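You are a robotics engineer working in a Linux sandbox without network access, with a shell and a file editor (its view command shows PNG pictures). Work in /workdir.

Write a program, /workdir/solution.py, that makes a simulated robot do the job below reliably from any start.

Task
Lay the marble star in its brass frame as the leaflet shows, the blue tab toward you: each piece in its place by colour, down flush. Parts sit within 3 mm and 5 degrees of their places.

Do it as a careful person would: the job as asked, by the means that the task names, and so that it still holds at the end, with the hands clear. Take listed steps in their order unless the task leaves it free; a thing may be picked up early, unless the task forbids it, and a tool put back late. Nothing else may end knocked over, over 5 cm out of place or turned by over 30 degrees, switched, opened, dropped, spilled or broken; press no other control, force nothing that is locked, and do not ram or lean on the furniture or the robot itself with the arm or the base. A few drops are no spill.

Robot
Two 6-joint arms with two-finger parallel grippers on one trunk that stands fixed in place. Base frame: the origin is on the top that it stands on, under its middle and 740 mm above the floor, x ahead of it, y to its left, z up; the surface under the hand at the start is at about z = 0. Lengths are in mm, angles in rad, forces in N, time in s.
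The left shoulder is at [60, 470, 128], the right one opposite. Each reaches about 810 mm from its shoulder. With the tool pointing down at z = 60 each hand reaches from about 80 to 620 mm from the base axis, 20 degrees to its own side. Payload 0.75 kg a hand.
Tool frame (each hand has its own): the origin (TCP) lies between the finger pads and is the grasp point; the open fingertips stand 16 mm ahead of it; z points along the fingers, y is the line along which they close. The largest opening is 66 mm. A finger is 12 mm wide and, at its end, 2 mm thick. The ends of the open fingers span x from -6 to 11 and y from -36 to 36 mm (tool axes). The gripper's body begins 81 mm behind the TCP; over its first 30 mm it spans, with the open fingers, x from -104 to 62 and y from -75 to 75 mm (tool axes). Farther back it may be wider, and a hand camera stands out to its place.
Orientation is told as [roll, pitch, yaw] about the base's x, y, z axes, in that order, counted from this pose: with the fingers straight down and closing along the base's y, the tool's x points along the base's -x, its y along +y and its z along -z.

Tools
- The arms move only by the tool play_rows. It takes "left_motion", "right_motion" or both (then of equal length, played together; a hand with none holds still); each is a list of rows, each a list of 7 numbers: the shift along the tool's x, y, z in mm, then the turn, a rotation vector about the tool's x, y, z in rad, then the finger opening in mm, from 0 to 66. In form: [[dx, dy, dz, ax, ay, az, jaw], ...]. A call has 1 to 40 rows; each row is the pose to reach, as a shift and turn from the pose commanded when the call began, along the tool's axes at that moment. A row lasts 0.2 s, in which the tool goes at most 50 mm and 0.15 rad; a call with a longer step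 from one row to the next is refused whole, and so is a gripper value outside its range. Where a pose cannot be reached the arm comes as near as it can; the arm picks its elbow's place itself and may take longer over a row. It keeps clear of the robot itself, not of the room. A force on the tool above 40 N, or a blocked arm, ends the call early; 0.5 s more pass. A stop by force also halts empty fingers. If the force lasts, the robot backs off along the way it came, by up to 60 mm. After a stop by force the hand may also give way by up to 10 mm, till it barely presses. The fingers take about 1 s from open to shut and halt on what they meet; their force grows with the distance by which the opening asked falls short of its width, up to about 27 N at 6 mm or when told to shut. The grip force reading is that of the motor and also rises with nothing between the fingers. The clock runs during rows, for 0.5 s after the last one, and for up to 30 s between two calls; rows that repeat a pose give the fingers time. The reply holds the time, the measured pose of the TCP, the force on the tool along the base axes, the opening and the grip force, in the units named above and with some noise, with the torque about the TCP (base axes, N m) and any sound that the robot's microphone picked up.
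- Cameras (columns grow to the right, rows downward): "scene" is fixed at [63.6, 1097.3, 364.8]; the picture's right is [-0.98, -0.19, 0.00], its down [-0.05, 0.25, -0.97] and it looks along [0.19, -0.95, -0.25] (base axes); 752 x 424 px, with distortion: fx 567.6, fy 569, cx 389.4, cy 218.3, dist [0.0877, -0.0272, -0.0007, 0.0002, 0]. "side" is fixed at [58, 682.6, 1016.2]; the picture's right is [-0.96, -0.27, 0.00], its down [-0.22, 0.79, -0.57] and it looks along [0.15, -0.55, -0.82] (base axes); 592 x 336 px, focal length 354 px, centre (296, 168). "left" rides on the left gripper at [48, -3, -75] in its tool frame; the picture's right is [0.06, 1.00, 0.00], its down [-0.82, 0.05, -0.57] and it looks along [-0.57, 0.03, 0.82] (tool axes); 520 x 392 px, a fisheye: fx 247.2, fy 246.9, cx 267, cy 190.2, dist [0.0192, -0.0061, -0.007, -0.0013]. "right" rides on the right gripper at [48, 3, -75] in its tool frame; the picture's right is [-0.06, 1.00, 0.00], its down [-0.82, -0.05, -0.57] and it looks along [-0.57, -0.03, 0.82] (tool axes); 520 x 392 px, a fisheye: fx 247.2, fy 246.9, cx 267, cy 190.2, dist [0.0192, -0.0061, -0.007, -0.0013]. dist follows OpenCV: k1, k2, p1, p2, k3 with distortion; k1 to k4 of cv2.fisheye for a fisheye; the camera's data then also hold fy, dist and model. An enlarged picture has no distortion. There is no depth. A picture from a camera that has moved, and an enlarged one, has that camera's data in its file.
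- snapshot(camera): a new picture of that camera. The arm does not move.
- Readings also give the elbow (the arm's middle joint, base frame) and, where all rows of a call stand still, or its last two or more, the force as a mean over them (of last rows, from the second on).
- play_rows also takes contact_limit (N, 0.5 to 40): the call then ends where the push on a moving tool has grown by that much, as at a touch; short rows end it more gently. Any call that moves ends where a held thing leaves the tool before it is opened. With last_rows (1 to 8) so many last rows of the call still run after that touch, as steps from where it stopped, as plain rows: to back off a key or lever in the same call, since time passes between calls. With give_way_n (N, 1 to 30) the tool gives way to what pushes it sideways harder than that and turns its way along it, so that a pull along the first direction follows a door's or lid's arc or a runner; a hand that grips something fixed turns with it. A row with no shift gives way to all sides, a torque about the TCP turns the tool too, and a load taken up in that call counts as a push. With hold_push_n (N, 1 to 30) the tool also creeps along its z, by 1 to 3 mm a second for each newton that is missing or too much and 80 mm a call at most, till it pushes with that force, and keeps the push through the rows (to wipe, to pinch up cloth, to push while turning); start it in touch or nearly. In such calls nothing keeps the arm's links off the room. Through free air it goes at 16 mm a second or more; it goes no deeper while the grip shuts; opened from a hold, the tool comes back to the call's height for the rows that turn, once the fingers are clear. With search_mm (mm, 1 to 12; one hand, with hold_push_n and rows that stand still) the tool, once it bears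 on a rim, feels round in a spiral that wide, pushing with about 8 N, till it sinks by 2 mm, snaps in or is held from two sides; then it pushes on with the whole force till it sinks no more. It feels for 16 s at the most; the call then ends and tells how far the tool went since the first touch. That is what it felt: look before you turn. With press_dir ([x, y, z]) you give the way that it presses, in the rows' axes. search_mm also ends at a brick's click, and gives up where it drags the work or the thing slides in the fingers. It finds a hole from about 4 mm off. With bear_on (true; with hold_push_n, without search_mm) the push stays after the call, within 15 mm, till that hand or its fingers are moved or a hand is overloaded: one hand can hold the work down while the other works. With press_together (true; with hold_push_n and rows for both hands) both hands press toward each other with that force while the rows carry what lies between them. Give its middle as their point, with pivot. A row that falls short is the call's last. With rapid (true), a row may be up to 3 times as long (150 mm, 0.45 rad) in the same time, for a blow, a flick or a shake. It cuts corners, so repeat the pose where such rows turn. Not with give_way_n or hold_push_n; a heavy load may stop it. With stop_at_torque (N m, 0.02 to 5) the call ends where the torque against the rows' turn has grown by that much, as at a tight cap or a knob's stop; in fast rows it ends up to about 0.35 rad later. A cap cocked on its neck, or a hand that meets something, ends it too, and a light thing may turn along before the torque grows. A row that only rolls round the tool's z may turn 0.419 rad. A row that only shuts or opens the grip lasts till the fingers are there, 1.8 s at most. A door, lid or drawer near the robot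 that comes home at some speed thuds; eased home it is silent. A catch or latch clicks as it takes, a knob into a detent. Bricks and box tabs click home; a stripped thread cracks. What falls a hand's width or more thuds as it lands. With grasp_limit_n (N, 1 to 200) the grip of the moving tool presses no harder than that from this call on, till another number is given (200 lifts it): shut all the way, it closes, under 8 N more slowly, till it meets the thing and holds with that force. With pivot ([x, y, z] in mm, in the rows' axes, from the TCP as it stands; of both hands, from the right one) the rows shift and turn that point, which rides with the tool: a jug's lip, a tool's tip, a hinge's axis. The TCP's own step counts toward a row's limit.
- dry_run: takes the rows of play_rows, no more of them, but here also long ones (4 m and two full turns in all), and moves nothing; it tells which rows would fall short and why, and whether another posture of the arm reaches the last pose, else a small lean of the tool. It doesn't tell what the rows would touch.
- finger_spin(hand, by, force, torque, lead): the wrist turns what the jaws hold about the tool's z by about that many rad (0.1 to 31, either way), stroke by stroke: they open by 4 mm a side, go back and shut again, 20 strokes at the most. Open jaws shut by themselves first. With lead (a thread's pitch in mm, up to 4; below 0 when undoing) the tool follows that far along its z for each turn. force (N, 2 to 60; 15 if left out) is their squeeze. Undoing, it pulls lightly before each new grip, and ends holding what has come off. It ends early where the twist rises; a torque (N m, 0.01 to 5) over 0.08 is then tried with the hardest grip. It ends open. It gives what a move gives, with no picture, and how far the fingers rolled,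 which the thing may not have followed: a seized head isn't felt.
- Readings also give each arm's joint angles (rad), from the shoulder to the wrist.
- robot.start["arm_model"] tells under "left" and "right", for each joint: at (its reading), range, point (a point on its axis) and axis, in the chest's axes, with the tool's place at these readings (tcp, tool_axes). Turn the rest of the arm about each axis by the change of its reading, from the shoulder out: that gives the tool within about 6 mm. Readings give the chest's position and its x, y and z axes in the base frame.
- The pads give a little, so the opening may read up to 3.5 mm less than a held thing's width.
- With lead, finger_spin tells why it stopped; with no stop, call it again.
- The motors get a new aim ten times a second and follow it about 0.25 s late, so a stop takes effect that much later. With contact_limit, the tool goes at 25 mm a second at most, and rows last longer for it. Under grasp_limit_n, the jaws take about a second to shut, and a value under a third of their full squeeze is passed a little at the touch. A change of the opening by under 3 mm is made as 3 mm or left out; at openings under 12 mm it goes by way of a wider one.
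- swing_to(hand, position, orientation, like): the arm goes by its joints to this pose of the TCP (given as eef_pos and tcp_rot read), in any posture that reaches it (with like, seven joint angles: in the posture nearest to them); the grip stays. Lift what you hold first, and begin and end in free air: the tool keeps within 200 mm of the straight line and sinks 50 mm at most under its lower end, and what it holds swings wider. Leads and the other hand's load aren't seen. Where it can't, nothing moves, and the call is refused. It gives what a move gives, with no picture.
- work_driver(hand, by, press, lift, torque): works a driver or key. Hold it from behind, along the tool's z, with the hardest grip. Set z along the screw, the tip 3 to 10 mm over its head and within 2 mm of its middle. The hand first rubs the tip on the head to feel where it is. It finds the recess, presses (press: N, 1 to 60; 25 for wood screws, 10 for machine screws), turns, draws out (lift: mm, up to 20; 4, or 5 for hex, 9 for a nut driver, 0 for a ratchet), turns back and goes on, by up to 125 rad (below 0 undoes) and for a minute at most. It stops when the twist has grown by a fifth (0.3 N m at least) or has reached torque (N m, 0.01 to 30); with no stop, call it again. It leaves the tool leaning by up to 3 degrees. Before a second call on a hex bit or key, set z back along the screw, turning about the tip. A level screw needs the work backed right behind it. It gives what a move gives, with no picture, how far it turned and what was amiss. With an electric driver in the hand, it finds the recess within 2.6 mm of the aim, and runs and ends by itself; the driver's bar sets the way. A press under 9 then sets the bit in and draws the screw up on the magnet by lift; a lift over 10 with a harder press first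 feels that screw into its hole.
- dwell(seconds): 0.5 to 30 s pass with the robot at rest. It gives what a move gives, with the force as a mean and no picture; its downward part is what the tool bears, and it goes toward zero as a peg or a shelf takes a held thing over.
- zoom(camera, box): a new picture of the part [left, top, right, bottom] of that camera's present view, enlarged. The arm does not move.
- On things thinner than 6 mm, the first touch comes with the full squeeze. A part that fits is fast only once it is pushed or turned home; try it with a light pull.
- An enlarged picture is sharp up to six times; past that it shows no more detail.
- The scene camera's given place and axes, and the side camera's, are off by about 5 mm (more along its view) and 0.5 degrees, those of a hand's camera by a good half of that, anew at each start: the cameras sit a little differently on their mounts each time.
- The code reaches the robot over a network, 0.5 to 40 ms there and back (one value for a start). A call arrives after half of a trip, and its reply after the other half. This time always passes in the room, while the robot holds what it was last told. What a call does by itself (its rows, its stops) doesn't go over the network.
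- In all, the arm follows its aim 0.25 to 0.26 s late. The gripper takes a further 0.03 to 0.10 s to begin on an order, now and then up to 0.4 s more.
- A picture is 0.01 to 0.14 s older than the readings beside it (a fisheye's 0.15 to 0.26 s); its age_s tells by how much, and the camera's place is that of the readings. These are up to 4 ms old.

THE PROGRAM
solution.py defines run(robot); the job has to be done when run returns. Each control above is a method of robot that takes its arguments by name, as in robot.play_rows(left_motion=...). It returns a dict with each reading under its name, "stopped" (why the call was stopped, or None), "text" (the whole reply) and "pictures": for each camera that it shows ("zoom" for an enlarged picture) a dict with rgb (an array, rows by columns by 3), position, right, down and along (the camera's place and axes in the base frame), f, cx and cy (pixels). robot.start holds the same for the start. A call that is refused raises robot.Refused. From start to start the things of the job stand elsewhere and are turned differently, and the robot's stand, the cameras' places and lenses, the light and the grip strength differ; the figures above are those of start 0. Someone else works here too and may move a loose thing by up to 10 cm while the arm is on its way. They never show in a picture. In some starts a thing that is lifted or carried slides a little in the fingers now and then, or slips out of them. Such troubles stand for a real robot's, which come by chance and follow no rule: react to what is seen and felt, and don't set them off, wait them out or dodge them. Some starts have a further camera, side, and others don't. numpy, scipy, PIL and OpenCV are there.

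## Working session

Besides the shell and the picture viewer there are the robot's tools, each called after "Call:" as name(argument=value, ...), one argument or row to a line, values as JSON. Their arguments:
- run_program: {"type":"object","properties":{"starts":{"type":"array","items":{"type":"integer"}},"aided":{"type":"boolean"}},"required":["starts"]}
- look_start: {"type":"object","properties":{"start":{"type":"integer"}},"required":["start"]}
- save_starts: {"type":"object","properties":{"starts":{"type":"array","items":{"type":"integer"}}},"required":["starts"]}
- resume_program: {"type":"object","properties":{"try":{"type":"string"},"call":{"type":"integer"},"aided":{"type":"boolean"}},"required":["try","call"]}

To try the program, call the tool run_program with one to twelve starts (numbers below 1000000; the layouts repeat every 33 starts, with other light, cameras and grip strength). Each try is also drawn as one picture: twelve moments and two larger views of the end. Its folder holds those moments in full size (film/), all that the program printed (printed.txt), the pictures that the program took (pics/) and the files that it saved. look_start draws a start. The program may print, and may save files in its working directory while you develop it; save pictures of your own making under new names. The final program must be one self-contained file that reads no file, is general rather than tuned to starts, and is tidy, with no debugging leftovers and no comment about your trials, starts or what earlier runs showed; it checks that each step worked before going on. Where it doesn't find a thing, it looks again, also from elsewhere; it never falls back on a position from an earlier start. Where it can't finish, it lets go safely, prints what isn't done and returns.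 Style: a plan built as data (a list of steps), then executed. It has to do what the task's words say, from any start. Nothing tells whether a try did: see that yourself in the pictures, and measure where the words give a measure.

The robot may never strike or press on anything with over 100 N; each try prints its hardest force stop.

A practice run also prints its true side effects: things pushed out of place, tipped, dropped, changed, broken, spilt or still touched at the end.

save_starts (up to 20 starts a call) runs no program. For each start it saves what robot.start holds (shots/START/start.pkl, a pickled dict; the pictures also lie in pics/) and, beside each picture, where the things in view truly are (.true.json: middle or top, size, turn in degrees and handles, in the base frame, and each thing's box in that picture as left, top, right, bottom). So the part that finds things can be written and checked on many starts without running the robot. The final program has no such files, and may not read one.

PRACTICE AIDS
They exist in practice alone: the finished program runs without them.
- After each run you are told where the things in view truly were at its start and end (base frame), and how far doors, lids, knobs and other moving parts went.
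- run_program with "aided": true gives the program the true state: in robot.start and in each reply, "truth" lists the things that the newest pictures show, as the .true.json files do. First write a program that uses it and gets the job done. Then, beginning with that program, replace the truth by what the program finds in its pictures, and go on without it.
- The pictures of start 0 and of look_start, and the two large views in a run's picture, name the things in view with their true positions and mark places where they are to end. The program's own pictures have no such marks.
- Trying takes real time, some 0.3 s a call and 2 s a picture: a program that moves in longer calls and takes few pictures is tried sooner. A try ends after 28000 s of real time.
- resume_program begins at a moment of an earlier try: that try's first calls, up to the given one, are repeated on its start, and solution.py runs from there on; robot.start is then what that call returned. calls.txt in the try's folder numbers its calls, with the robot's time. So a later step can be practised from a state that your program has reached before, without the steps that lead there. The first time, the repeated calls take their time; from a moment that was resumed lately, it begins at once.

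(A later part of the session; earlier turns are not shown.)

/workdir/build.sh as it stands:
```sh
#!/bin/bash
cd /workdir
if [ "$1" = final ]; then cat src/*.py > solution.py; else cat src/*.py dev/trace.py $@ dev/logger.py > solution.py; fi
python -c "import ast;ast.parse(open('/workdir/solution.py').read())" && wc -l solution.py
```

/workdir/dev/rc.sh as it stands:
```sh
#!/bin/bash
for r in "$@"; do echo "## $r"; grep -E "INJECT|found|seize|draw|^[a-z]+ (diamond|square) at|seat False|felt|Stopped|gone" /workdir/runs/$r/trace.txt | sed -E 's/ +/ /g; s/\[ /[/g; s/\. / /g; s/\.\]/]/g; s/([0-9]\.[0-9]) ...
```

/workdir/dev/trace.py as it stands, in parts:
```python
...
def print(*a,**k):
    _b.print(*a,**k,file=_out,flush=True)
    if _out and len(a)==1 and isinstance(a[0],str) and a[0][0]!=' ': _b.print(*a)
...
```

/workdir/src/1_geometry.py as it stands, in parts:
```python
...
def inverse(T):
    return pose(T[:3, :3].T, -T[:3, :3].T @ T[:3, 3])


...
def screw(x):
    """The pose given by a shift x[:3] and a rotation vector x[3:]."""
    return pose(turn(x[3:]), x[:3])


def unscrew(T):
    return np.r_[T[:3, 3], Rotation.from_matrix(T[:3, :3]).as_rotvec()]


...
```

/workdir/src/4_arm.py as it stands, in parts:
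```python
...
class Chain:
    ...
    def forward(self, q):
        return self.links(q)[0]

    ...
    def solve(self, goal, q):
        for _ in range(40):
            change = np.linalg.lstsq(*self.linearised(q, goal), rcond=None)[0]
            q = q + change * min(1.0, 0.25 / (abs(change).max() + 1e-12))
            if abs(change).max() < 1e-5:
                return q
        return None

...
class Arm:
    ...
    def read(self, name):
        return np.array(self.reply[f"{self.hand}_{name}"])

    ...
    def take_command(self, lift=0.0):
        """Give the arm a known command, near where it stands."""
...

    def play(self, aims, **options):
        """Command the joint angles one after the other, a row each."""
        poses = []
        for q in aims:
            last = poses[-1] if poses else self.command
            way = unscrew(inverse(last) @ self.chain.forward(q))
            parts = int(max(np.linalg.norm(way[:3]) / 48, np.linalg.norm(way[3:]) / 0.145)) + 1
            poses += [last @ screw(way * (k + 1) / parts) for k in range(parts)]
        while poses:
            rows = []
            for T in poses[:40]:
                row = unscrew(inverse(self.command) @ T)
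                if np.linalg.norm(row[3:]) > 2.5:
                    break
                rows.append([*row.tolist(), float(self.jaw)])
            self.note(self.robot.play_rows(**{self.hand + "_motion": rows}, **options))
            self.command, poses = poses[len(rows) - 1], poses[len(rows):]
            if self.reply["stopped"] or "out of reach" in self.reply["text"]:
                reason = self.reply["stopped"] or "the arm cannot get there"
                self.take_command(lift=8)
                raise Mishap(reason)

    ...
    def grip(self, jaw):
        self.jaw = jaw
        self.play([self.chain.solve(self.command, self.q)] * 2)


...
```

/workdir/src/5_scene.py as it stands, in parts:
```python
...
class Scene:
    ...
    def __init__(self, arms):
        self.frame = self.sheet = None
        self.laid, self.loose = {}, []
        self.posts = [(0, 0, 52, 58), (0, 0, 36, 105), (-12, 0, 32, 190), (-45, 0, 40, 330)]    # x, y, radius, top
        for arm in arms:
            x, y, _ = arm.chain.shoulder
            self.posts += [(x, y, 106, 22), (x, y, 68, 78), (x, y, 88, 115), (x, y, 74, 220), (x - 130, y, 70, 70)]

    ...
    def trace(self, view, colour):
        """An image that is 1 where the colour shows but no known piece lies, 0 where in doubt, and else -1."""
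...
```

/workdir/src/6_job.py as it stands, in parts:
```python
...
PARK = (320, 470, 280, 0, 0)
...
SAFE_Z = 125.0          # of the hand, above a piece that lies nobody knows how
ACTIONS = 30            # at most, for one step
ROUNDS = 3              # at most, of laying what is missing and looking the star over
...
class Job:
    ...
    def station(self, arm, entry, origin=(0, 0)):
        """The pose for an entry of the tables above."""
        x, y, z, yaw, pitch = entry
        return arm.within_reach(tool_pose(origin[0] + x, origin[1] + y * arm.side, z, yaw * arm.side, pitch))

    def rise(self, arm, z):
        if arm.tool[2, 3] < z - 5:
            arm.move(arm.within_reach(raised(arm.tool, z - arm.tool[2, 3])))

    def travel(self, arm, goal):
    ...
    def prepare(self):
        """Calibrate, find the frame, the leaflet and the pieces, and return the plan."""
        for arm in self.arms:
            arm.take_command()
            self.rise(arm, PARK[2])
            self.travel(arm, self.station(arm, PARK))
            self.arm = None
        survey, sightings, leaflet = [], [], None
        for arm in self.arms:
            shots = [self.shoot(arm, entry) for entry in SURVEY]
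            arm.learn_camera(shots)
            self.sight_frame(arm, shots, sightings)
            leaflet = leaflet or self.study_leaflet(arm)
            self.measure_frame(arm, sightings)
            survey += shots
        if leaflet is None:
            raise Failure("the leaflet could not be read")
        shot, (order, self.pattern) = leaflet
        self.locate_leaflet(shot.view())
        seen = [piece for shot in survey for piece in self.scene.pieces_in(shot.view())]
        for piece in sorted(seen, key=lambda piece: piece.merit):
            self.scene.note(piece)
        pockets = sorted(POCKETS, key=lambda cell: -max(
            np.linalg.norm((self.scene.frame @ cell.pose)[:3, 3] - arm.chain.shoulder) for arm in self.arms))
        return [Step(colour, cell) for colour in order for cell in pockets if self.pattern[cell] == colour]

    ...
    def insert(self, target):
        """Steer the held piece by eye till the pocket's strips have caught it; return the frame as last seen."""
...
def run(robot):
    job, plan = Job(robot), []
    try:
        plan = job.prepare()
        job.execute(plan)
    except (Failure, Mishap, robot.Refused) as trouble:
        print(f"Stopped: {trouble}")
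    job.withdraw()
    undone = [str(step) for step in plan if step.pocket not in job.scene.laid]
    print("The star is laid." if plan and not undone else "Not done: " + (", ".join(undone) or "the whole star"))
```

```bash
cd /workdir/dev && ls -t | head -70 | tr '\n' ' '; grep -l "slide" *.py; cat util.py | head -50; ls ../shots | tr '\n' ' '
```

```text
k6.py k5.py k4.py k3.py k2.py k1.py g9.py g8.py g7.py trace.py g6.py g5.py g4.py g3.py g2.py g1.py h5.py h4.py h3.py h2.py rp.py c12.py h1.py f1.py inject.py f3.py f2.py rc.sh logger.py d3.py d2.py d1.py exp6.py st2.py c11.py st.py tr.sh c2a.txt c2b.txt c9.py c10.py slips.py c8.py exp5.py c7.py c6.py sq.sh c2.py ed.py c5.py c4.py c3.py frames.pkl c1.py b16.py b15.py b14.py b13.py d31.pkl d21.pkl d20.pkl d18.pkl d14.pkl d10.pkl d6.pkl d5.pkl b12.py util.py collect.py cov.py c2.py
h2.py
import sys,glob,pickle,types,numpy as np,cv2
np.set_printoptions(suppress=True,linewidth=200,precision=2)
def lib():
    m=types.ModuleType('S'); sys.modules['S']=m
    exec(compile(''.join(open(f).read() for f in sorted(glob.glob('/workdir/src/*.py'))),'/workdir/solution.py','exec'),m.__dict__); return m
S=lib()
def load(run):
    log=pickle.load(open(f'{run}/log.pkl','rb'))
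    for n,k,d in log:
        for p in d.get('pictures',{}).values(): p['rgb']=cv2.imdecode(p['rgb'],1)
    return log
class Fake:
    def __init__(s,log): s.start=log[0][2]
def shots(run):
    log=load(run); arms={h:S.Arm(Fake(log),h) for h in('left','right')}
    return log,arms,[(h,tag,log[i][2]['pictures'][h],q,qc) for h,tag,i,q,qc in pickle.load(open(f'{run}/meta.pkl','rb'))]
def view(a,p,q,gap=66):
    v=S.View(p,a.tool_at(q)@a.mount,a.gains); v.hide_fingers(a.tool_at(q),gap); return v
def tile(ims,cols,name='z',scale=1):
    h=max(i.shape[0] for i in ims);w=max(i.shape[1] for i in ims); rows=-(-len(ims)//cols)
    W=np.zeros((rows*h,cols*w,3),np.uint8)
    for k,i in enumerate(ims): W[k//cols*h:k//cols*h+i.shape[0],k%cols*w:k%cols*w+i.shape[1]]=np.clip(i,0,255)
    if scale!=1: W=cv2.resize(W,None,fx=scale,fy=scale,interpolation=cv2.INTER_AREA if scale<1 else cv2.INTER_CUBIC)
    cv2.imwrite(f'/workdir/view/{name}.png',W[...,::-1])
def calibrated(run,verbose=False):
    log,arms,sh=shots(run); sights=[]
    for h,a in arms.items():
        ms=[]
        for hh,tag,p,q,qc in sh:
            if hh==h and tag in('survey','frame'):
                v=S.View(p,a.tool_at(q)@a.read_mount,a.gains); f=S.fit_fingers(v,a.tool_at(q),66)
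                ms.append(S.unscrew(S.inverse(a.read_mount)@S.inverse(f.pose)@v.camera))
        a.mount=a.finger_mount=a.read_mount@S.screw(np.median(ms,0))
        a.gains=S.white_balance([view(a,p,q) for hh,tag,p,q,qc in sh if hh==h and tag=='survey'])
        if verbose: print(h,'mount',np.median(ms,0)*[1,1,1,57,57,57],np.std(ms,0)*[1,1,1,57,57,57])
        for hh,tag,p,q,qc in sh:
            if hh!=h or tag not in('frame','calib'): continue
            v=view(a,p,q)
            if tag=='frame':
                f=S.find_frame(v); own=[]
            else:
                f=S.fit_frame(v,F,{},(12,8,6,4,2,2),(8,8,8,.04,.04,.04))
            own.append(S.Sighting(a,q,S.inverse(v.camera)@f.pose))
            F,r=S.calibrate(own)
            if verbose: print('  ',tag,round(f.support,2),f.count,S.unscrew(F),end=';')
        sights+=own
    F,r=S.calibrate(sights)
    if verbose:
        print('\nframe',S.unscrew(F),'rms',np.sqrt((r**2).mean(0)))
        for h,a in arms.items(): print(h,'off',np.degrees(a.offsets),'stand',S.unscrew(a.stand)*[1,1,1,57,57,57],'gains',a.gains)
0 1 10 11 12 13 14 15 16 17 18 19 2 20 21 22 23 24 25 26 27 28 29 3 30 31 32 4 5 6 7 8 9 
```

```bash
cd /workdir/dev && cat c2.py; echo; cat h2.py | head -40; tail -8 c2a.txt | cut -c1-200
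```

```text
from util import *
import json,time,sys
fr=pickle.load(open('frames.pkl','rb'))
class R: pass
for k in map(int,sys.argv[1:]):
    r=R(); r.start=pickle.load(open(f'../shots/{k}/start.pkl','rb')); j=S.Job(r); sc=j.scene; F=fr[k][0]; sc.frame=F; sc.sheet=S.sheet_pose(F[0,3]+172,F[1,3],0)
    for t in json.load(open(f'../shots/{k}/pics/000_side.true.json'))['things']:
        c,sh,P=true_pose(t); sc.loose.append(S.Piece(c,P))
    pat=dict(zip(S.POCKETS,[{'g':'green','b':'black','y':'yellow','r':'red'}[c] for c in 'gbgbgbgbyryryryr']))
    pockets=sorted(S.POCKETS,key=lambda cell:-max(np.linalg.norm((F@cell.pose)[:3,3]-a.chain.shoulder) for a in j.arms))
    out=[]; t0=time.time(); tmax=0; minroom=99
    def way(r):
        global minroom
        a=r.arm; a.q=a.joints_for(S.overhead(r.piece.pose)@r.grip); sc.loose.remove(r.piece); held=S.Piece(r.piece.colour,S.inverse(r.grip))
        w=j.planner.way(a,S.overhead(r.target)@r.grip,held)
        pts=np.r_[S.hand_points(held.shape.width),S.apply(held.pose,held.shape.corners)]
        poses=[T for x,y in zip([a.tool]+w,w) for T in a.line(x,y,20)]
        room=sc.clearance(np.concatenate([S.apply(T,pts) for T in poses])); minroom=min(minroom,room)
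        bad=sum(not a.chain.allows(a.joints_for(T),0.02) for T in poses)
        return ('*' if len(w)>1 else '')+('!%d'%bad if bad else '')
    for col in('green','black','yellow','red'):
        for cell in pockets:
            if pat[cell]!=col: continue
            t1=time.time(); tg=S.turns(F@cell.pose,cell.shape); ps=sc.coloured(col); s=''
            if not ps: out.append('none'); continue
            r=j.planner.route(ps,tg,S.FINE_LEANS)
            if r is None:
                rl=j.planner.relay(ps,tg)
                if rl is None:
                    sl=j.planner.slide(ps)
                    if sl is None: out.append('FAIL'+str([p.place.round() for p in ps])); continue
                    s='SLIDE(%.1f,%.2f,%s)>'%(sl.cost,S.tilt_of(sl.grip),(sl.target[:2,3]-sl.piece.pose[:2,3]).round()); sl.piece.pose=sl.target
                    r=j.planner.route(ps,tg,S.FINE_LEANS); rl=r or j.planner.relay(ps,tg)
                if r is None:
                    s+='%s(%.1f,%.1f)%s>'%(rl.arm.hand[0],rl.cost,S.tilt_of(rl.grip),way(rl)); sc.note(S.Piece(col,rl.target)); r=j.planner.route(sc.coloured(col),tg,S.FINE_LEANS)
            out.append(s+'%s%.1f%s%s'%(r.arm.hand[0].upper(),r.cost,'~' if S.tilt_of(r.grip)>.1 else '',way(r))); sc.laid[cell]=col; tmax=max(tmax,time.time()-t1)
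    print(k,len(sc.laid),' '.join(o for o in out if '>' in o and not o.startswith('r(0') or 'F' in o or '!' in o or o[1] in '3456789'),'| %.0fs max %.0f room %.0f'%(time.time()-t0,tmax,minroom),flush=True)

from util import *
from itertools import product
from multiprocessing import Pool
def vec(T,grip): return (S.unscrew(S.inverse(S.PADS)@T@grip@S.PADS)*[1,1,1,57.3,57.3,57.3])[[0,2,4]]
def job(run):
    out=[]
    for n,d in enumerate(pickle.load(open(run,'rb'))):
        v=S.View(d['pic'],d['camera'],d['gains']); v.hidden=d['hidden'].copy(); sh=S.SHAPES[d['colour']]
        pads=d['tool']@S.PADS; seated=S.inverse(d['grip']@S.PADS)
        slide=S.unscrew(S.inverse(S.PADS)@d['held']@S.inverse(seated))*[1,0,1,0,1,0]
        def f(dx,dz,dip):
            axes=pads@S.screw(slide+[dx,0,dz,0,dip,0]); r=S.fit_piece(v,sh,axes@seated,[2,.3,2,.008,.03,.008],4,axes)
            return np.r_[vec(S.inverse(d['tool'])@r.pose,d['grip']),r.merit,r.support]
        a=f(0,0,0)
        if a[4]<.8: out.append((run[9:-9].replace('_start','/'),d['i'],d['colour'],vec(d['held'],d['grip']),a,{x:f(*x) for x in product((-5,0,5),(-3,0,4),(-.15,0,.15))}))
    return out
if __name__=='__main__':
    R=sum(Pool(2).map(job,sorted(glob.glob('../runs/01[2-9]*/held.pkl'))),[]); pickle.dump(R,open('/tmp/h2.pkl','wb')); print(len(R))
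9 16 R3.2~ R3.3~ | 1s max 0 room 13
10 16 l(3.0,0.5)*>L0.5 SLIDE(0.7,0.39,[-17. -42.])>R1.3~* | 3s max 1 room 20
11 16  | 1s max 0 room 12
12 16 l(2.9,0.5)*>R0.1 | 4s max 1 room 15
13 16  | 1s max 0 room 15
14 16 SLIDE(0.9,0.75,[-53. -53.])>R1.3~* l(2.8,0.5)*>R0.0 | 3s max 1 room 11
15 16 SLIDE(0.7,0.58,[-42. -17.])>R2.0~* | 2s max 1 room 15
16 16 SLIDE(0.5,0.39,[-32. -32.])>L2.4~ SLIDE(0.5,0.39,[-32. -32.])>R1.5~* | 2s max 1 room 15
```

```bash
cd /workdir/dev && (python c2.py $(seq 0 16) > /tmp/a0.txt & python c2.py $(seq 17 32) > /tmp/b0.txt; wait); cat /tmp/a0.txt /tmp/b0.txt | cut -c1-200
cp ../src/5_scene.py /tmp/5_scene.bak
python - <<'E'
import re
p='/workdir/src/5_scene.py'; s=open(p).read()
s=s.replace("(x, y, 88, 115), (x, y, 74, 220)","(x, y, 100, 135), (x, y, 80, 220)")
open(p,'w').write(s)
E
echo ----; (python c2.py $(seq 0 16) > /tmp/a1.txt & python c2.py $(seq 17 32) > /tmp/b1.txt; wait); diff <(cat /tmp/a0.txt /tmp/b0.txt | sed 's/|.*//') <(cat /tmp/a1.txt /tmp/b1.txt| sed 's/|.*//') | grep '^>' | cut -c1-200
```

```text
0 16 l(2.6,0.5)*>R0.1 | 3s max 1 room 12
1 16 R3.3~* | 1s max 0 room 11
2 16  | 1s max 0 room 14
3 16 r(1.3,0.3)>L0.2 r(4.2,0.5)>L0.2 r(4.3,0.5)*>R0.1 | 2s max 1 room 17
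4 16 R4.0~* | 1s max 1 room 11
5 16 l(7.5,0.5)*>L0.0 | 2s max 1 room 2
6 16  | 2s max 1 room 17
7 16 SLIDE(0.3,0.30,[-17.  42.])>L0.1* | 1s max 0 room 13
8 16  | 1s max 1 room 23
9 16 R3.2~ R3.3~ | 1s max 0 room 13
10 16 l(3.0,0.5)*>L0.5 SLIDE(0.7,0.39,[-17. -42.])>R1.3~* | 2s max 0 room 20
11 16  | 1s max 0 room 12
12 16 l(2.9,0.5)*>R0.1 | 3s max 1 room 15
13 16  | 1s max 0 room 15
14 16 SLIDE(0.9,0.75,[-53. -53.])>R1.3~* l(2.8,0.5)*>R0.0 | 3s max 1 room 11
15 16 SLIDE(0.7,0.58,[-42. -17.])>R2.0~* | 2s max 1 room 15
16 16 SLIDE(0.5,0.39,[-32. -32.])>L2.4~ SLIDE(0.5,0.39,[-32. -32.])>R1.5~* | 2s max 1 room 15
17 16 l(3.0,0.5)*>L0.1 | 1s max 1 room 16
18 16  | 2s max 1 room 14
19 16 SLIDE(0.8,0.58,[-29.  69.])>L0.4* | 2s max 1 room 13
20 16 r(1.3,0.3)>L0.0 SLIDE(0.6,0.58,[-32. -32.])>R1.3~* | 2s max 0 room 10
21 16 R4.4~ | 1s max 0 room 13
22 16  | 2s max 1 room 22
23 16 SLIDE(0.7,0.58,[-17.  42.])>L1.3~* r(2.7,0.5)*>L0.0 SLIDE(0.8,0.58,[-42. -17.])>R1.6~* | 2s max 1 room 17
24 16 l(3.0,0.5)*>R0.1 | 2s max 1 room 17
25 16 SLIDE(4.6,0.75,[-69. -29.])>R2.5~* | 2s max 1 room 16
26 16  | 2s max 1 room 13
27 16 SLIDE(0.5,0.39,[-17.  42.])>L0.2* L3.9~ | 2s max 1 room 15
28 16 L3.4~* | 1s max 0 room 15
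29 16  | 1s max 0 room 11
30 16 r(3.2,0.5)*>R0.1 | 2s max 1 room 21
31 16 SLIDE(0.6,0.58,[-32. -32.])>R2.0~* L4.3~ | 1s max 0 room 14
32 16  | 2s max 1 room 12
----
> 3 16 r(2.7,0.5)>L0.3 r(4.2,0.5)>L0.2 r(4.3,0.5)*>R0.1 
> 7 16 SLIDE(0.3,0.30,[-17.  42.])>L0.1* R4.7~ 
> 9 16 l(2.7,0.5)*>L0.7 R3.2~ R3.3~ 
> 10 16 l(3.0,0.5)*>L0.5 SLIDE(0.7,0.39,[-17. -42.])>R1.3~* l(3.4,0.5)*>R0.0 
> 14 16 SLIDE(0.9,0.75,[-53. -53.])>R1.3~* l(2.8,0.5)*>R0.0 l(2.2,0.5)>L0.1 
> 16 16 SLIDE(0.5,0.50,[-17. -42.])>L2.9~ SLIDE(0.5,0.39,[-32. -32.])>R1.5~* 
> 17 16 l(3.0,0.5)*>L0.1 l(2.5,0.5)>L0.1 
> 18 16 l(2.8,0.5)*>L0.1 
> 20 16 r(2.4,0.5)>L0.0 SLIDE(0.6,0.58,[-32. -32.])>R1.3~* 
> 21 16 r(3.2,0.5)*>L0.0 
> 22 16 L3.9~ 
> 24 16 l(5.0,0.5)*>R0.1 
```

```bash
cd /workdir && cp /tmp/5_scene.bak src/5_scene.py && cat dev/ed.py && cat > /tmp/e.py <<'E'
import sys; sys.path.insert(0,'/workdir/dev')
def sub(f,a,b):
    p='/workdir/src/'+f; s=open(p).read(); assert s.count(a)==1,(f,a,s.count(a)); open(p,'w').write(s.replace(a,b))
sub('4_arm.py','''    def play(self, aims, **options):
        """Command the joint angles one after the other, a row each."""
        poses = []
        for q in aims:
            last = poses[-1] if poses else self.command
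            way = unscrew(inverse(last) @ self.chain.forward(q))
            parts = int(max(np.linalg.norm(way[:3]) / 48, np.linalg.norm(way[3:]) / 0.145)) + 1
            poses += [last @ screw(way * (k + 1) / parts) for k in range(parts)]
        while poses:
''','''    def play(self, aims):
        """Command the joint angles one after the other, in steps no longer than a row."""
        poses = [self.command]
        for q in aims:
            last = poses[-1]
            way = unscrew(inverse(last) @ self.chain.forward(q))
            parts = int(max(np.linalg.norm(way[:3]) / 48, np.linalg.norm(way[3:]) / 0.145)) + 1
            poses += [last @ screw(way * (k + 1) / parts) for k in range(parts)]
        self.send(poses[1:])

    def send(self, poses):
        """Command the poses, a row each, in as few calls as will hold them."""
        while poses:
''')
sub('4_arm.py','rows}, **options))','rows}))')
sub('4_arm.py','self.play([self.chain.solve(self.command, self.q)] * 2)','self.send([self.command] * 2)')
sub('6_job.py','ACTIONS = 30 ','ACTIONS = 40 ')
sub('6_job.py','''            arm.take_command()
            self.rise(arm, PARK[2])
            self.travel(arm, self.station(arm, PARK))
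            self.arm = None
''','''            arm.take_command()
            with suppress(Mishap):
                self.rise(arm, PARK[2])
                self.travel(arm, self.station(arm, PARK))
            self.arm = None
''')
sub('6_job.py','except (Failure, Mishap, robot.Refused) as trouble:','except Exception as trouble:')
E
python /tmp/e.py && grep -n "options" src/*.py; cat dev/logger.py
```

```text
def sub(f,a,b):
    f='/workdir/'+f; s=open(f).read(); assert s.count(a)==1,(f,a,s.count(a)); open(f,'w').write(s.replace(a,b))
def between(f,a,b,new):
    f='/workdir/'+f; s=open(f).read(); assert s.count(a)==1,(f,a,s.count(a)); i=s.index(a); j=s.index(b,i+1) if b else len(s); open(f,'w').write(s[:i]+new+s[j:])
src/5_scene.py:289:        options = []
src/5_scene.py:304:            options += [(cost[k], axes @ flat(*shifts[k])) for k in np.argsort(cost)[:3] if cost[k] < np.inf]
src/5_scene.py:306:                        piece, inverse(piece.pose) @ tool, None) for cost, tool in options for arm in self.arms]


# ---- dev only
import pickle as _pk, time as _time, traceback as _tb
class _Logger:
    def __init__(s, robot):
        s._r=robot; s.start=robot.start; s.Refused=robot.Refused
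        s.log=[('start',{},s._pack(robot.start))]; s.t0=_time.time()
    def _pack(s,r,pics=True):
        d={k:v for k,v in r.items() if k!='pictures'}
        d['pictures']={c:{**p,'rgb':cv2.imencode('.png',np.array(p['rgb']))[1]} for c,p in r.get('pictures',{}).items()} if pics else {}
        return d
    def __getattr__(s,name):
        def f(**k):
            try: r=getattr(s._r,name)(**k)
            except s.Refused as e:
                s.log.append((name,k,{'refused':str(e)})); print('REFUSED',name,e); raise
            s.log.append((name,k,s._pack(r,name in('snapshot','zoom')))); return r
        return f
_run=run
def run(robot):
    L=_Logger(robot)
    try: _run(L)
    finally:
        _pk.dump(L.log,open('log.pkl','wb')); _pk.dump(_finds,open('finds.pkl','wb')); print('wall %.0f s'%(_time.time()-L.t0))
```

```bash
cd /workdir && python - <<'E'
import sys; sys.path.insert(0,'dev')
from ed import *
sub('src/6_job.py','''                self.travel(arm, self.station(arm, PARK))
            self.arm = None
        survey,''','''                self.travel(arm, self.station(arm, PARK))
        survey,''')
open('dev/trace.py','a').write('''
def _tbwrap(name):
    f=getattr(Job,name)
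    def g(*a,**k):
        try: return f(*a,**k)
        except Exception:
            import traceback; print('TRACEBACK '+traceback.format_exc()); raise
    setattr(Job,name,g)
_tbwrap('prepare'); _tbwrap('execute'); _tbwrap('withdraw')
''')
E
./build.sh
```

```text
2058 solution.py
```

Call:
run_program(
  starts=[90,101,102,104,106,109,113,115],
)

```text
start 90: the program ran to its end; ended at 1055 s after 520 calls; force stops 0; side effects: none; picture: runs/022_start90/film.png
truly, at the start (base frame, mm): green marble diamond middle [176.0, 321.0, 9.0], turned -102.0 degrees; black marble diamond middle [186.0, -322.0, 9.0], turned -153.0 degrees; green marble diamond middle [451.0, 501.0, 9.0], turned 70.0 degrees; black marble diamond middle [108.0, -25.0, 9.0], turned -162.0 degrees; green marble diamond middle [469.0, 277.0, 9.0], turned -101.0 degrees; black marble diamond middle [490.0, -330.0, 9.0], turned -113.0 degrees; green marble diamond middle [334.0, -183.0, 9.0], turned -122.0 degrees; black marble diamond middle [247.0, 392.0, 9.0], turned -104.0 degrees; yellow marble square middle [197.0, 493.0, 9.0], turned 54.0 degrees; red marble square middle [231.0, -221.0, 9.0], turned 41.0 degrees; yellow marble square middle [616.0, -249.0, 9.0], turned 124.0 degrees; red marble square middle [548.0, 462.0, 9.0], turned -26.0 degrees; yellow marble square middle [466.0, -155.0, 9.0], turned -120.0 degrees; red marble square middle [307.0, 290.0, 9.0], turned -76.0 degrees; yellow marble square middle [395.0, 304.0, 9.0], turned -78.0 degrees; red marble square middle [316.0, -285.0, 9.0], turned 26.0 degrees
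truly, at the end (base frame, mm): green marble diamond middle [326.0, 114.0, 21.0], turned -68.0 degrees; black marble diamond middle [300.0, 88.0, 21.0], turned 158.0 degrees; green marble diamond middle [389.0, 89.0, 21.0], turned 23.0 degrees; black marble diamond middle [390.0, 51.0, 21.0], turned 158.0 degrees; green marble diamond middle [301.0, 52.0, 21.0], turned -157.0 degrees; black marble diamond middle [326.0, 25.0, 21.0], turned -113.0 degrees; green marble diamond middle [363.0, 26.0, 21.0], turned -68.0 degrees; black marble diamond middle [363.0, 114.0, 21.0], turned -112.0 degrees; yellow marble square middle [345.0, -18.0, 21.0], turned 45.0 degrees; red marble square middle [282.0, 7.0, 21.0], turned 90.0 degrees; yellow marble square middle [256.0, 69.0, 21.0], turned 135.0 degrees; red marble square middle [408.0, 133.0, 21.0], turned 0.0 degrees; yellow marble square middle [434.0, 70.0, 21.0], turned -45.0 degrees; red marble square middle [282.0, 133.0, 21.0], turned -90.0 degrees; yellow marble square middle [345.0, 159.0, 21.0], turned -135.0 degrees; red marble square middle [407.0, 7.0, 21.0], turned 90.0 degrees
green diamond at 202 degrees: the piece is no longer where it was
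yellow square at 270 degrees: the arm cannot get there
yellow square at 270 degrees: the arm cannot get there
yellow square at 270 degrees: the arm cannot get there
yellow square at 270 degrees: the arm cannot get there
yellow square at 270 degrees: the arm cannot get there
yellow square at 270 degrees: the arm cannot get there
yellow square at 270 degrees: the arm cannot get there
red square at 225 degrees: stopped in row 3 (right hand): the held thing left the tool; the commanded pose is now the measured one
The star is laid.
wall 743 s

start 101: the program ran to its end; ended at 986 s after 450 calls; force stops 0; side effects: none; picture: runs/022_start101/film.png
truly, at the start (base frame, mm): green marble diamond middle [161.0, 216.0, 9.0], turned -175.0 degrees; black marble diamond middle [280.0, -204.0, 9.0], turned -102.0 degrees; green marble diamond middle [358.0, 338.0, 9.0], turned 75.0 degrees; black marble diamond middle [130.0, -214.0, 9.0], turned -24.0 degrees; green marble diamond middle [283.0, 218.0, 9.0], turned -179.0 degrees; black marble diamond middle [549.0, -299.0, 9.0], turned -125.0 degrees; green marble diamond middle [373.0, -182.0, 9.0], turned -74.0 degrees; black marble diamond middle [325.0, 483.0, 9.0], turned 129.0 degrees; yellow marble square middle [34.0, 96.0, 9.0], turned 57.0 degrees; red marble square middle [24.0, -202.0, 9.0], turned 38.0 degrees; yellow marble square middle [463.0, -309.0, 9.0], turned -8.0 degrees; red marble square middle [492.0, 381.0, 9.0], turned -95.0 degrees; yellow marble square middle [346.0, -438.0, 9.0], turned -176.0 degrees; red marble square middle [467.0, 308.0, 9.0], turned 90.0 degrees; yellow marble square middle [278.0, 392.0, 9.0], turned -75.0 degrees; red marble square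 middle [355.0, -317.0, 9.0], turned 31.0 degrees
truly, at the end (base frame, mm): green marble diamond middle [276.0, 64.0, 21.0], turned 113.0 degrees; black marble diamond middle [340.0, 1.0, 21.0], turned 157.0 degrees; green marble diamond middle [251.0, 1.0, 21.0], turned 22.0 degrees; black marble diamond middle [251.0, 38.0, 21.0], turned -22.0 degrees; green marble diamond middle [339.0, 38.0, 21.0], turned -158.0 degrees; black marble diamond middle [277.0, -25.0, 21.0], turned 68.0 degrees; green marble diamond middle [313.0, -25.0, 21.0], turned -68.0 degrees; black marble diamond middle [313.0, 64.0, 21.0], turned 68.0 degrees; yellow marble square middle [206.0, 20.0, 21.0], turned -45.0 degrees; red marble square middle [358.0, -43.0, 21.0], turned 0.0 degrees; yellow marble square middle [384.0, 20.0, 21.0], turned 45.0 degrees; red marble square middle [358.0, 83.0, 21.0], turned 180.0 degrees; yellow marble square middle [295.0, -68.0, 21.0], turned -135.0 degrees; red marble square middle [232.0, 83.0, 21.0], turned -90.0 degrees; yellow marble square middle [295.0, 109.0, 21.0], turned -135.0 degrees; red marble square middle [233.0, -43.0, 21.0], turned 90.0 degrees
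The star is laid.
wall 721 s

start 102: the program ran to its end; ended at 1123 s after 496 calls; force stops 0; side effects: none; picture: runs/022_start102/film.png
truly, at the start (base frame, mm): green marble diamond middle [109.0, 142.0, 9.0], turned -55.0 degrees; black marble diamond middle [529.0, -138.0, 9.0], turned 65.0 degrees; green marble diamond middle [175.0, 261.0, 9.0], turned 39.0 degrees; black marble diamond middle [147.0, -343.0, 9.0], turned -121.0 degrees; green marble diamond middle [421.0, 527.0, 9.0], turned 9.0 degrees; black marble diamond middle [518.0, -342.0, 9.0], turned 86.0 degrees; green marble diamond middle [398.0, -335.0, 9.0], turned -63.0 degrees; black marble diamond middle [417.0, 413.0, 9.0], turned -101.0 degrees; yellow marble square middle [364.0, 269.0, 9.0], turned 99.0 degrees; red marble square middle [250.0, -176.0, 9.0], turned -51.0 degrees; yellow marble square middle [402.0, -161.0, 9.0], turned -108.0 degrees; red marble square middle [559.0, 406.0, 9.0], turned -165.0 degrees; yellow marble square middle [330.0, -241.0, 9.0], turned 171.0 degrees; red marble square middle [238.0, 376.0, 9.0], turned 109.0 degrees; yellow marble square middle [81.0, 239.0, 9.0], turned -38.0 degrees; red marble square middle [621.0, -202.0, 9.0], turned 88.0 degrees
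truly, at the end (base frame, mm): green marble diamond middle [389.0, 89.0, 21.0], turned 23.0 degrees; black marble diamond middle [326.0, 25.0, 21.0], turned 67.0 degrees; green marble diamond middle [363.0, 26.0, 21.0], turned 112.0 degrees; black marble diamond middle [301.0, 88.0, 21.0], turned 157.0 degrees; green marble diamond middle [327.0, 114.0, 21.0], turned -68.0 degrees; black marble diamond middle [389.0, 52.0, 21.0], turned 157.0 degrees; green marble diamond middle [301.0, 52.0, 21.0], turned 22.0 degrees; black marble diamond middle [364.0, 115.0, 21.0], turned -112.0 degrees; yellow marble square middle [345.0, 159.0, 21.0], turned 45.0 degrees; red marble square middle [408.0, 7.0, 21.0], turned 0.0 degrees; yellow marble square middle [256.0, 70.0, 21.0], turned -135.0 degrees; red marble square middle [282.0, 132.0, 21.0], turned 0.0 degrees; yellow marble square middle [345.0, -19.0, 21.0], turned 135.0 degrees; red marble square middle [407.0, 133.0, 21.0], turned 90.0 degrees; yellow marble square middle [434.0, 70.0, 21.0], turned 45.0 degrees; red marble square middle [282.0, 7.0, 21.0], turned -180.0 degrees
The star is laid.
wall 791 s

start 104: the program ran to its end; ended at 1150 s after 519 calls; force stops 0; side effects: none; picture: runs/022_start104/film.png
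truly, at the start (base frame, mm): green marble diamond middle [113.0, 189.0, 9.0], turned 151.0 degrees; black marble diamond middle [287.0, -249.0, 9.0], turned 88.0 degrees; green marble diamond middle [339.0, 392.0, 9.0], turned -149.0 degrees; black marble diamond middle [461.0, -188.0, 9.0], turned -66.0 degrees; green marble diamond middle [448.0, 203.0, 9.0], turned 12.0 degrees; black marble diamond middle [434.0, -294.0, 9.0], turned 46.0 degrees; green marble diamond middle [156.0, -345.0, 9.0], turned -102.0 degrees; black marble diamond middle [250.0, 232.0, 9.0], turned 60.0 degrees; yellow marble square middle [204.0, 357.0, 9.0], turned -29.0 degrees; red marble square middle [126.0, -73.0, 9.0], turned 33.0 degrees; yellow marble square middle [587.0, -282.0, 9.0], turned 80.0 degrees; red marble square middle [591.0, 273.0, 9.0], turned -12.0 degrees; yellow marble square middle [510.0, -412.0, 9.0], turned 163.0 degrees; red marble square middle [541.0, 468.0, 9.0], turned -146.0 degrees; yellow marble square middle [479.0, 370.0, 9.0], turned 24.0 degrees; red marble square middle [350.0, -405.0, 9.0], turned 83.0 degrees
truly, at the end (base frame, mm): green marble diamond middle [327.0, 65.0, 21.0], turned 113.0 degrees; black marble diamond middle [301.0, 38.0, 21.0], turned 158.0 degrees; green marble diamond middle [390.0, 38.0, 21.0], turned -158.0 degrees; black marble diamond middle [327.0, -24.0, 21.0], turned -112.0 degrees; green marble diamond middle [301.0, 2.0, 21.0], turned -158.0 degrees; black marble diamond middle [389.0, 1.0, 21.0], turned -23.0 degrees; green marble diamond middle [363.0, -24.0, 21.0], turned -68.0 degrees; black marble diamond middle [363.0, 65.0, 21.0], turned 67.0 degrees; yellow marble square middle [345.0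, 108.0, 21.0], turned -45.0 degrees; red marble square middle [408.0, 83.0, 21.0], turned 90.0 degrees; yellow marble square middle [257.0, 20.0, 21.0], turned 135.0 degrees; red marble square middle [283.0, -43.0, 21.0], turned 90.0 degrees; yellow marble square middle [345.0, -69.0, 21.0], turned -135.0 degrees; red marble square middle [283.0, 83.0, 21.0], turned 90.0 degrees; yellow marble square middle [434.0, 20.0, 21.0], turned -45.0 degrees; red marble square middle [408.0, -42.0, 21.0], turned 90.0 degrees
green diamond at 112 degrees: stopped in row 6 (left hand): the held thing left the tool; the commanded pose is now the measured one
red square at 315 degrees: the piece has shifted too far in the fingers
The star is laid.
wall 800 s

start 106: the program ran to its end; ended at 1129 s after 521 calls; force stops 0; side effects: none; picture: runs/022_start106/film.png
truly, at the start (base frame, mm): green marble diamond middle [153.0, 314.0, 9.0], turned -165.0 degrees; black marble diamond middle [95.0, -112.0, 9.0], turned 77.0 degrees; green marble diamond middle [588.0, 264.0, 9.0], turned -162.0 degrees; black marble diamond middle [109.0, -332.0, 9.0], turned 105.0 degrees; green marble diamond middle [424.0, 271.0, 9.0], turned -111.0 degrees; black marble diamond middle [395.0, -453.0, 9.0], turned 102.0 degrees; green marble diamond middle [405.0, -270.0, 9.0], turned -95.0 degrees; black marble diamond middle [484.0, 365.0, 9.0], turned -8.0 degrees; yellow marble square middle [215.0, 234.0, 9.0], turned -5.0 degrees; red marble square middle [228.0, -215.0, 9.0], turned 86.0 degrees; yellow marble square middle [588.0, -367.0, 9.0], turned -85.0 degrees; red marble square middle [272.0, 321.0, 9.0], turned 43.0 degrees; yellow marble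 square middle [326.0, -221.0, 9.0], turned -147.0 degrees; red marble square middle [65.0, 81.0, 9.0], turned -75.0 degrees; yellow marble square middle [143.0, 66.0, 9.0], turned 170.0 degrees; red marble square middle [475.0, -314.0, 9.0], turned 156.0 degrees
truly, at the end (base frame, mm): green marble diamond middle [301.0, -48.0, 21.0], turned 23.0 degrees; black marble diamond middle [326.0, -75.0, 21.0], turned 67.0 degrees; green marble diamond middle [389.0, -12.0, 21.0], turned -158.0 degrees; black marble diamond middle [301.0, -11.0, 21.0], turned 157.0 degrees; green marble diamond middle [326.0, 15.0, 21.0], turned -68.0 degrees; black marble diamond middle [389.0, -49.0, 21.0], turned 157.0 degrees; green marble diamond middle [363.0, -75.0, 21.0], turned -68.0 degrees; black marble diamond middle [364.0, 15.0, 21.0], turned -113.0 degrees; yellow marble square middle [345.0, 59.0, 21.0], turned 45.0 degrees; red marble square middle [408.0, -92.0, 21.0], turned 90.0 degrees; yellow marble square middle [434.0, -30.0, 21.0], turned -45.0 degrees; red marble square middle [408.0, 33.0, 21.0], turned 0.0 degrees; yellow marble square middle [256.0, -31.0, 21.0], turned -135.0 degrees; red marble square middle [282.0, 33.0, 21.0], turned 180.0 degrees; yellow marble square middle [345.0, -118.0, 21.0], turned 135.0 degrees; red marble square middle [282.0, -92.0, 21.0], turned 90.0 degrees
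black diamond at 338 degrees: stopped in row 3 (right hand): the held thing left the tool; the commanded pose is now the measured one
red square at 225 degrees: stopped in row 8 (right hand): the held thing left the tool; the commanded pose is now the measured one
red square at 135 degrees: stopped in row 19 (left hand): the held thing left the tool; the commanded pose is now the measured one
The star is laid.
wall 789 s

start 109: the program ran to its end; ended at 1000 s after 475 calls; force stops 0; side effects: none; picture: runs/022_start109/film.png
truly, at the start (base frame, mm): green marble diamond middle [115.0, 187.0, 9.0], turned -101.0 degrees; black marble diamond middle [376.0, -135.0, 9.0], turned -57.0 degrees; green marble diamond middle [670.0, 406.0, 9.0], turned 93.0 degrees; black marble diamond middle [152.0, -197.0, 9.0], turned -137.0 degrees; green marble diamond middle [565.0, 388.0, 9.0], turned 172.0 degrees; black marble diamond middle [606.0, -199.0, 9.0], turned -3.0 degrees; green marble diamond middle [360.0, -250.0, 9.0], turned 82.0 degrees; black marble diamond middle [260.0, 417.0, 9.0], turned 148.0 degrees; yellow marble square middle [299.0, 266.0, 9.0], turned -79.0 degrees; red marble square middle [119.0, 2.0, 9.0], turned -152.0 degrees; yellow marble square middle [460.0, -355.0, 9.0], turned 53.0 degrees; red marble square middle [291.0, 501.0, 9.0], turned 83.0 degrees; yellow marble square middle [468.0, -180.0, 9.0], turned 74.0 degrees; red marble square middle [471.0, 367.0, 9.0], turned -125.0 degrees; yellow marble square middle [132.0, 350.0, 9.0], turned -74.0 degrees; red marble square middle [278.0, -363.0, 9.0], turned -70.0 degrees
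truly, at the end (base frame, mm): green marble diamond middle [389.0, 89.0, 21.0], turned 23.0 degrees; black marble diamond middle [300.0, 88.0, 21.0], turned -23.0 degrees; green marble diamond middle [300.0, 51.0, 21.0], turned -157.0 degrees; black marble diamond middle [389.0, 51.0, 21.0], turned -23.0 degrees; green marble diamond middle [327.0, 114.0, 21.0], turned 112.0 degrees; black marble diamond middle [327.0, 26.0, 21.0], turned 68.0 degrees; green marble diamond middle [363.0, 26.0, 21.0], turned 112.0 degrees; black marble diamond middle [364.0, 114.0, 21.0], turned 68.0 degrees; yellow marble square middle [345.0, 159.0, 21.0], turned -45.0 degrees; red marble square middle [282.0, 7.0, 21.0], turned -180.0 degrees; yellow marble square middle [345.0, -19.0, 21.0], turned 45.0 degrees; red marble square middle [407.0, 133.0, 21.0], turned 90.0 degrees; yellow marble square middle [256.0, 70.0, 21.0], turned 45.0 degrees; red marble square middle [282.0, 133.0, 21.0], turned 90.0 degrees; yellow marble square middle [434.0, 70.0, 21.0], turned -135.0 degrees; red marble square middle [407.0, 7.0, 21.0], turned 0.0 degrees
The star is laid.
wall 701 s

start 113: the program ran to its end; ended at 1105 s after 504 calls; force stops 0; side effects: none; picture: runs/022_start113/film.png
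truly, at the start (base frame, mm): green marble diamond middle [196.0, 338.0, 9.0], turned -46.0 degrees; black marble diamond middle [644.0, -198.0, 9.0], turned -28.0 degrees; green marble diamond middle [247.0, 248.0, 9.0], turned -177.0 degrees; black marble diamond middle [452.0, -129.0, 9.0], turned 45.0 degrees; green marble diamond middle [385.0, 357.0, 9.0], turned 74.0 degrees; black marble diamond middle [332.0, -363.0, 9.0], turned -15.0 degrees; green marble diamond middle [107.0, -46.0, 9.0], turned 87.0 degrees; black marble diamond middle [416.0, 526.0, 9.0], turned 67.0 degrees; yellow marble square middle [672.0, 364.0, 9.0], turned -38.0 degrees; red marble square middle [294.0, -153.0, 9.0], turned -50.0 degrees; yellow marble square middle [478.0, -240.0, 9.0], turned -47.0 degrees; red marble square middle [583.0, 371.0, 9.0], turned -90.0 degrees; yellow marble square middle [454.0, -381.0, 9.0], turned -94.0 degrees; red marble square middle [68.0, 321.0, 9.0], turned 115.0 degrees; yellow marble square middle [280.0, 507.0, 9.0], turned 13.0 degrees; red marble square middle [185.0, -309.0, 9.0], turned 35.0 degrees
truly, at the end (base frame, mm): green marble diamond middle [327.0, 115.0, 21.0], turned -68.0 degrees; black marble diamond middle [327.0, 26.0, 21.0], turned 68.0 degrees; green marble diamond middle [389.0, 88.0, 21.0], turned -158.0 degrees; black marble diamond middle [301.0, 88.0, 21.0], turned -22.0 degrees; green marble diamond middle [363.0, 26.0, 21.0], turned 112.0 degrees; black marble diamond middle [389.0, 51.0, 21.0], turned -23.0 degrees; green marble diamond middle [301.0, 52.0, 21.0], turned 23.0 degrees; black marble diamond middle [363.0, 115.0, 21.0], turned -113.0 degrees; yellow marble square middle [345.0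, -18.0, 21.0], turned -135.0 degrees; red marble square middle [408.0, 7.0, 21.0], turned 0.0 degrees; yellow marble square middle [256.0, 70.0, 21.0], turned -45.0 degrees; red marble square middle [408.0, 133.0, 21.0], turned -180.0 degrees; yellow marble square middle [434.0, 70.0, 21.0], turned 45.0 degrees; red marble square middle [282.0, 133.0, 21.0], turned 90.0 degrees; yellow marble square middle [345.0, 159.0, 21.0], turned -45.0 degrees; red marble square middle [282.0, 7.0, 21.0], turned 90.0 degrees
The star is laid.
wall 748 s

start 115: the program ran to its end; ended at 1261 s after 594 calls; force stops 0; side effects: none; picture: runs/022_start115/film.png
truly, at the start (base frame, mm): green marble diamond middle [111.0, 339.0, 9.0], turned 29.0 degrees; black marble diamond middle [550.0, -354.0, 9.0], turned -175.0 degrees; green marble diamond middle [536.0, 333.0, 9.0], turned -28.0 degrees; black marble diamond middle [65.0, -130.0, 9.0], turned -82.0 degrees; green marble diamond middle [302.0, 463.0, 9.0], turned -34.0 degrees; black marble diamond middle [418.0, -284.0, 9.0], turned 0.0 degrees; green marble diamond middle [570.0, -269.0, 9.0], turned 177.0 degrees; black marble diamond middle [322.0, 345.0, 9.0], turned 71.0 degrees; yellow marble square middle [438.0, 334.0, 9.0], turned -25.0 degrees; red marble square middle [178.0, -367.0, 9.0], turned 118.0 degrees; yellow marble square middle [239.0, -265.0, 9.0], turned 18.0 degrees; red marble square middle [386.0, 228.0, 9.0], turned 86.0 degrees; yellow marble square middle [321.0, -216.0, 9.0], turned -48.0 degrees; red marble square middle [226.0, 219.0, 9.0], turned -133.0 degrees; yellow marble square middle [86.0, 201.0, 9.0], turned 108.0 degrees; red marble square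 middle [307.0, -458.0, 9.0], turned 4.0 degrees
truly, at the end (base frame, mm): green marble diamond middle [313.0, -24.0, 21.0], turned -67.0 degrees; black marble diamond middle [339.0, 1.0, 21.0], turned 157.0 degrees; green marble diamond middle [277.0, 64.0, 21.0], turned -67.0 degrees; black marble diamond middle [251.0, 38.0, 21.0], turned -22.0 degrees; green marble diamond middle [340.0, 38.0, 21.0], turned -157.0 degrees; black marble diamond middle [276.0, -25.0, 21.0], turned 68.0 degrees; green marble diamond middle [251.0, 1.0, 21.0], turned -158.0 degrees; black marble diamond middle [313.0, 64.0, 21.0], turned 68.0 degrees; yellow marble square middle [206.0, 20.0, 21.0], turned -45.0 degrees; red marble square middle [232.0, -43.0, 21.0], turned -180.0 degrees; yellow marble square middle [384.0, 20.0, 21.0], turned 45.0 degrees; red marble square middle [232.0, 83.0, 21.0], turned 90.0 degrees; yellow marble square middle [295.0, -69.0, 21.0], turned -45.0 degrees; red marble square middle [357.0, 83.0, 21.0], turned 180.0 degrees; yellow marble square middle [295.0, 108.0, 21.0], turned 135.0 degrees; red marble square middle [357.0, -43.0, 21.0], turned 90.0 degrees
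green diamond at 22 degrees: stopped in row 3 (left hand): the held thing left the tool; the commanded pose is now the measured one
green diamond at 112 degrees: stopped in row 17 (left hand): the held thing left the tool; the commanded pose is now the measured one
black diamond at 247 degrees: stopped in row 10 (right hand): the held thing left the tool; the commanded pose is now the measured one
red square at 135 degrees: stopped in row 3 (left hand): the held thing left the tool; the commanded pose is now the measured one
The star is laid.
wall 823 s
```

```bash
cd /workdir; ls runs/022_start115 runs/022_start115/film; head -c 1500 runs/022_start115/printed.txt; ./dev/rc.sh 022_start90 022_start104 022_start106 022_start115 | cut -c1-1500
```

```text
runs/022_start115:
calls.txt
film
film.png
finds.pkl
log.pkl
pics
printed.txt
solution.py
trace.txt

runs/022_start115/film:
00_0s.png
01_41s.png
02_83s.png
03_141s.png
04_205s.png
05_292s.png
06_407s.png
07_570s.png
08_796s.png
09_935s.png
10_1092s.png
11_1261s.png
green diamond at 22 degrees: stopped in row 3 (left hand): the held thing left the tool; the commanded pose is now the measured one
green diamond at 112 degrees: stopped in row 17 (left hand): the held thing left the tool; the commanded pose is now the measured one
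black diamond at 247 degrees: stopped in row 10 (right hand): the held thing left the tool; the commanded pose is now the measured one
red square at 135 degrees: stopped in row 3 (left hand): the held thing left the tool; the commanded pose is now the measured one
The star is laid.
wall 823 s
## 022_start90
 felt -0.5 0.9/167; review: gone [('green', ([472., 279., 9]))] new [('green', ([439., 374., 9]))];: the piece is no longer where it was; felt 0.1 1.0/118; felt 0.1 1.0/124; felt -0.3 1.0/135;: the arm cannot get there;: the arm cannot get there;: the arm cannot get there;: the arm cannot get there;: the arm cannot get there;: the arm cannot get there; draw left [198.4 494.2 17.5] tilt 0.5 cost 0.5 to [244.2 495.1 17.2] #373;: the arm cannot get there;: stopped in row 3 (right hand): the held thing left the tool; the commanded pose is now the measured one; found red [225 -207 9] level r 305 #484; felt -0.0 1.0/95;
## 022_start104
 found green [183 143 9] level r 202 #107; felt 0.1 0.9/124; felt -0.3 0.8/131;: the piece has shifted too far in the fingers; felt -0.2 0.9/107;
## 022_start106
 felt -0.6 0.9/128;: stopped in row 3 (right hand): the held thing left the tool; the commanded pose is now the measured one; found black [378 -456 8] level r 426 #176; felt -0.3 0.8/155; felt -0.3 1.0/113; felt -0.1 0.8/149; found red [433 -266 8] level r 249 #461; found red [285 31 27] tilt 17 share 0.6 r 89 #505;
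## 022_start115
: stopped in row 3 (left hand): the held thing left the tool; the commanded pose is now the measured one; found green [310 470 8] level r 450 #84; felt -0.3 0.9/145; found green [281 64 22] tilt 1 share 0.7 r 48 #132; felt 8.2 0.9/148; seat False [-0.1 -3.3 4.0 0.8 -2.7 1 ] 0.6/49 frame 0.9 #139; found green [281 64 23] tilt 2 share 0.7 r 48 #150; seize left cost -2.7 tip [281.5 64.2 27.3] cant -0.0 tilt 0.0 side #150; seized gap 35.1; draw left [116.2 340.5 17.7] tilt 0.3 cost 0.5 to [83.4 308.8 17.9] #181; draw right [573.8 -269.3 16.2] tilt 0.5 cost 0.7 to [502.5 -301.3 17.7] #206; felt -0.2 1.0/115; felt -0.5 0.8/122; found black [338 -159 9] level r 183 #342;: stopped in row 3 (left hand): the held thing left the tool; the commanded pose is now the measured one; found red [396 234 8] level r 235 #528; felt -0.8 1.0/96;
```

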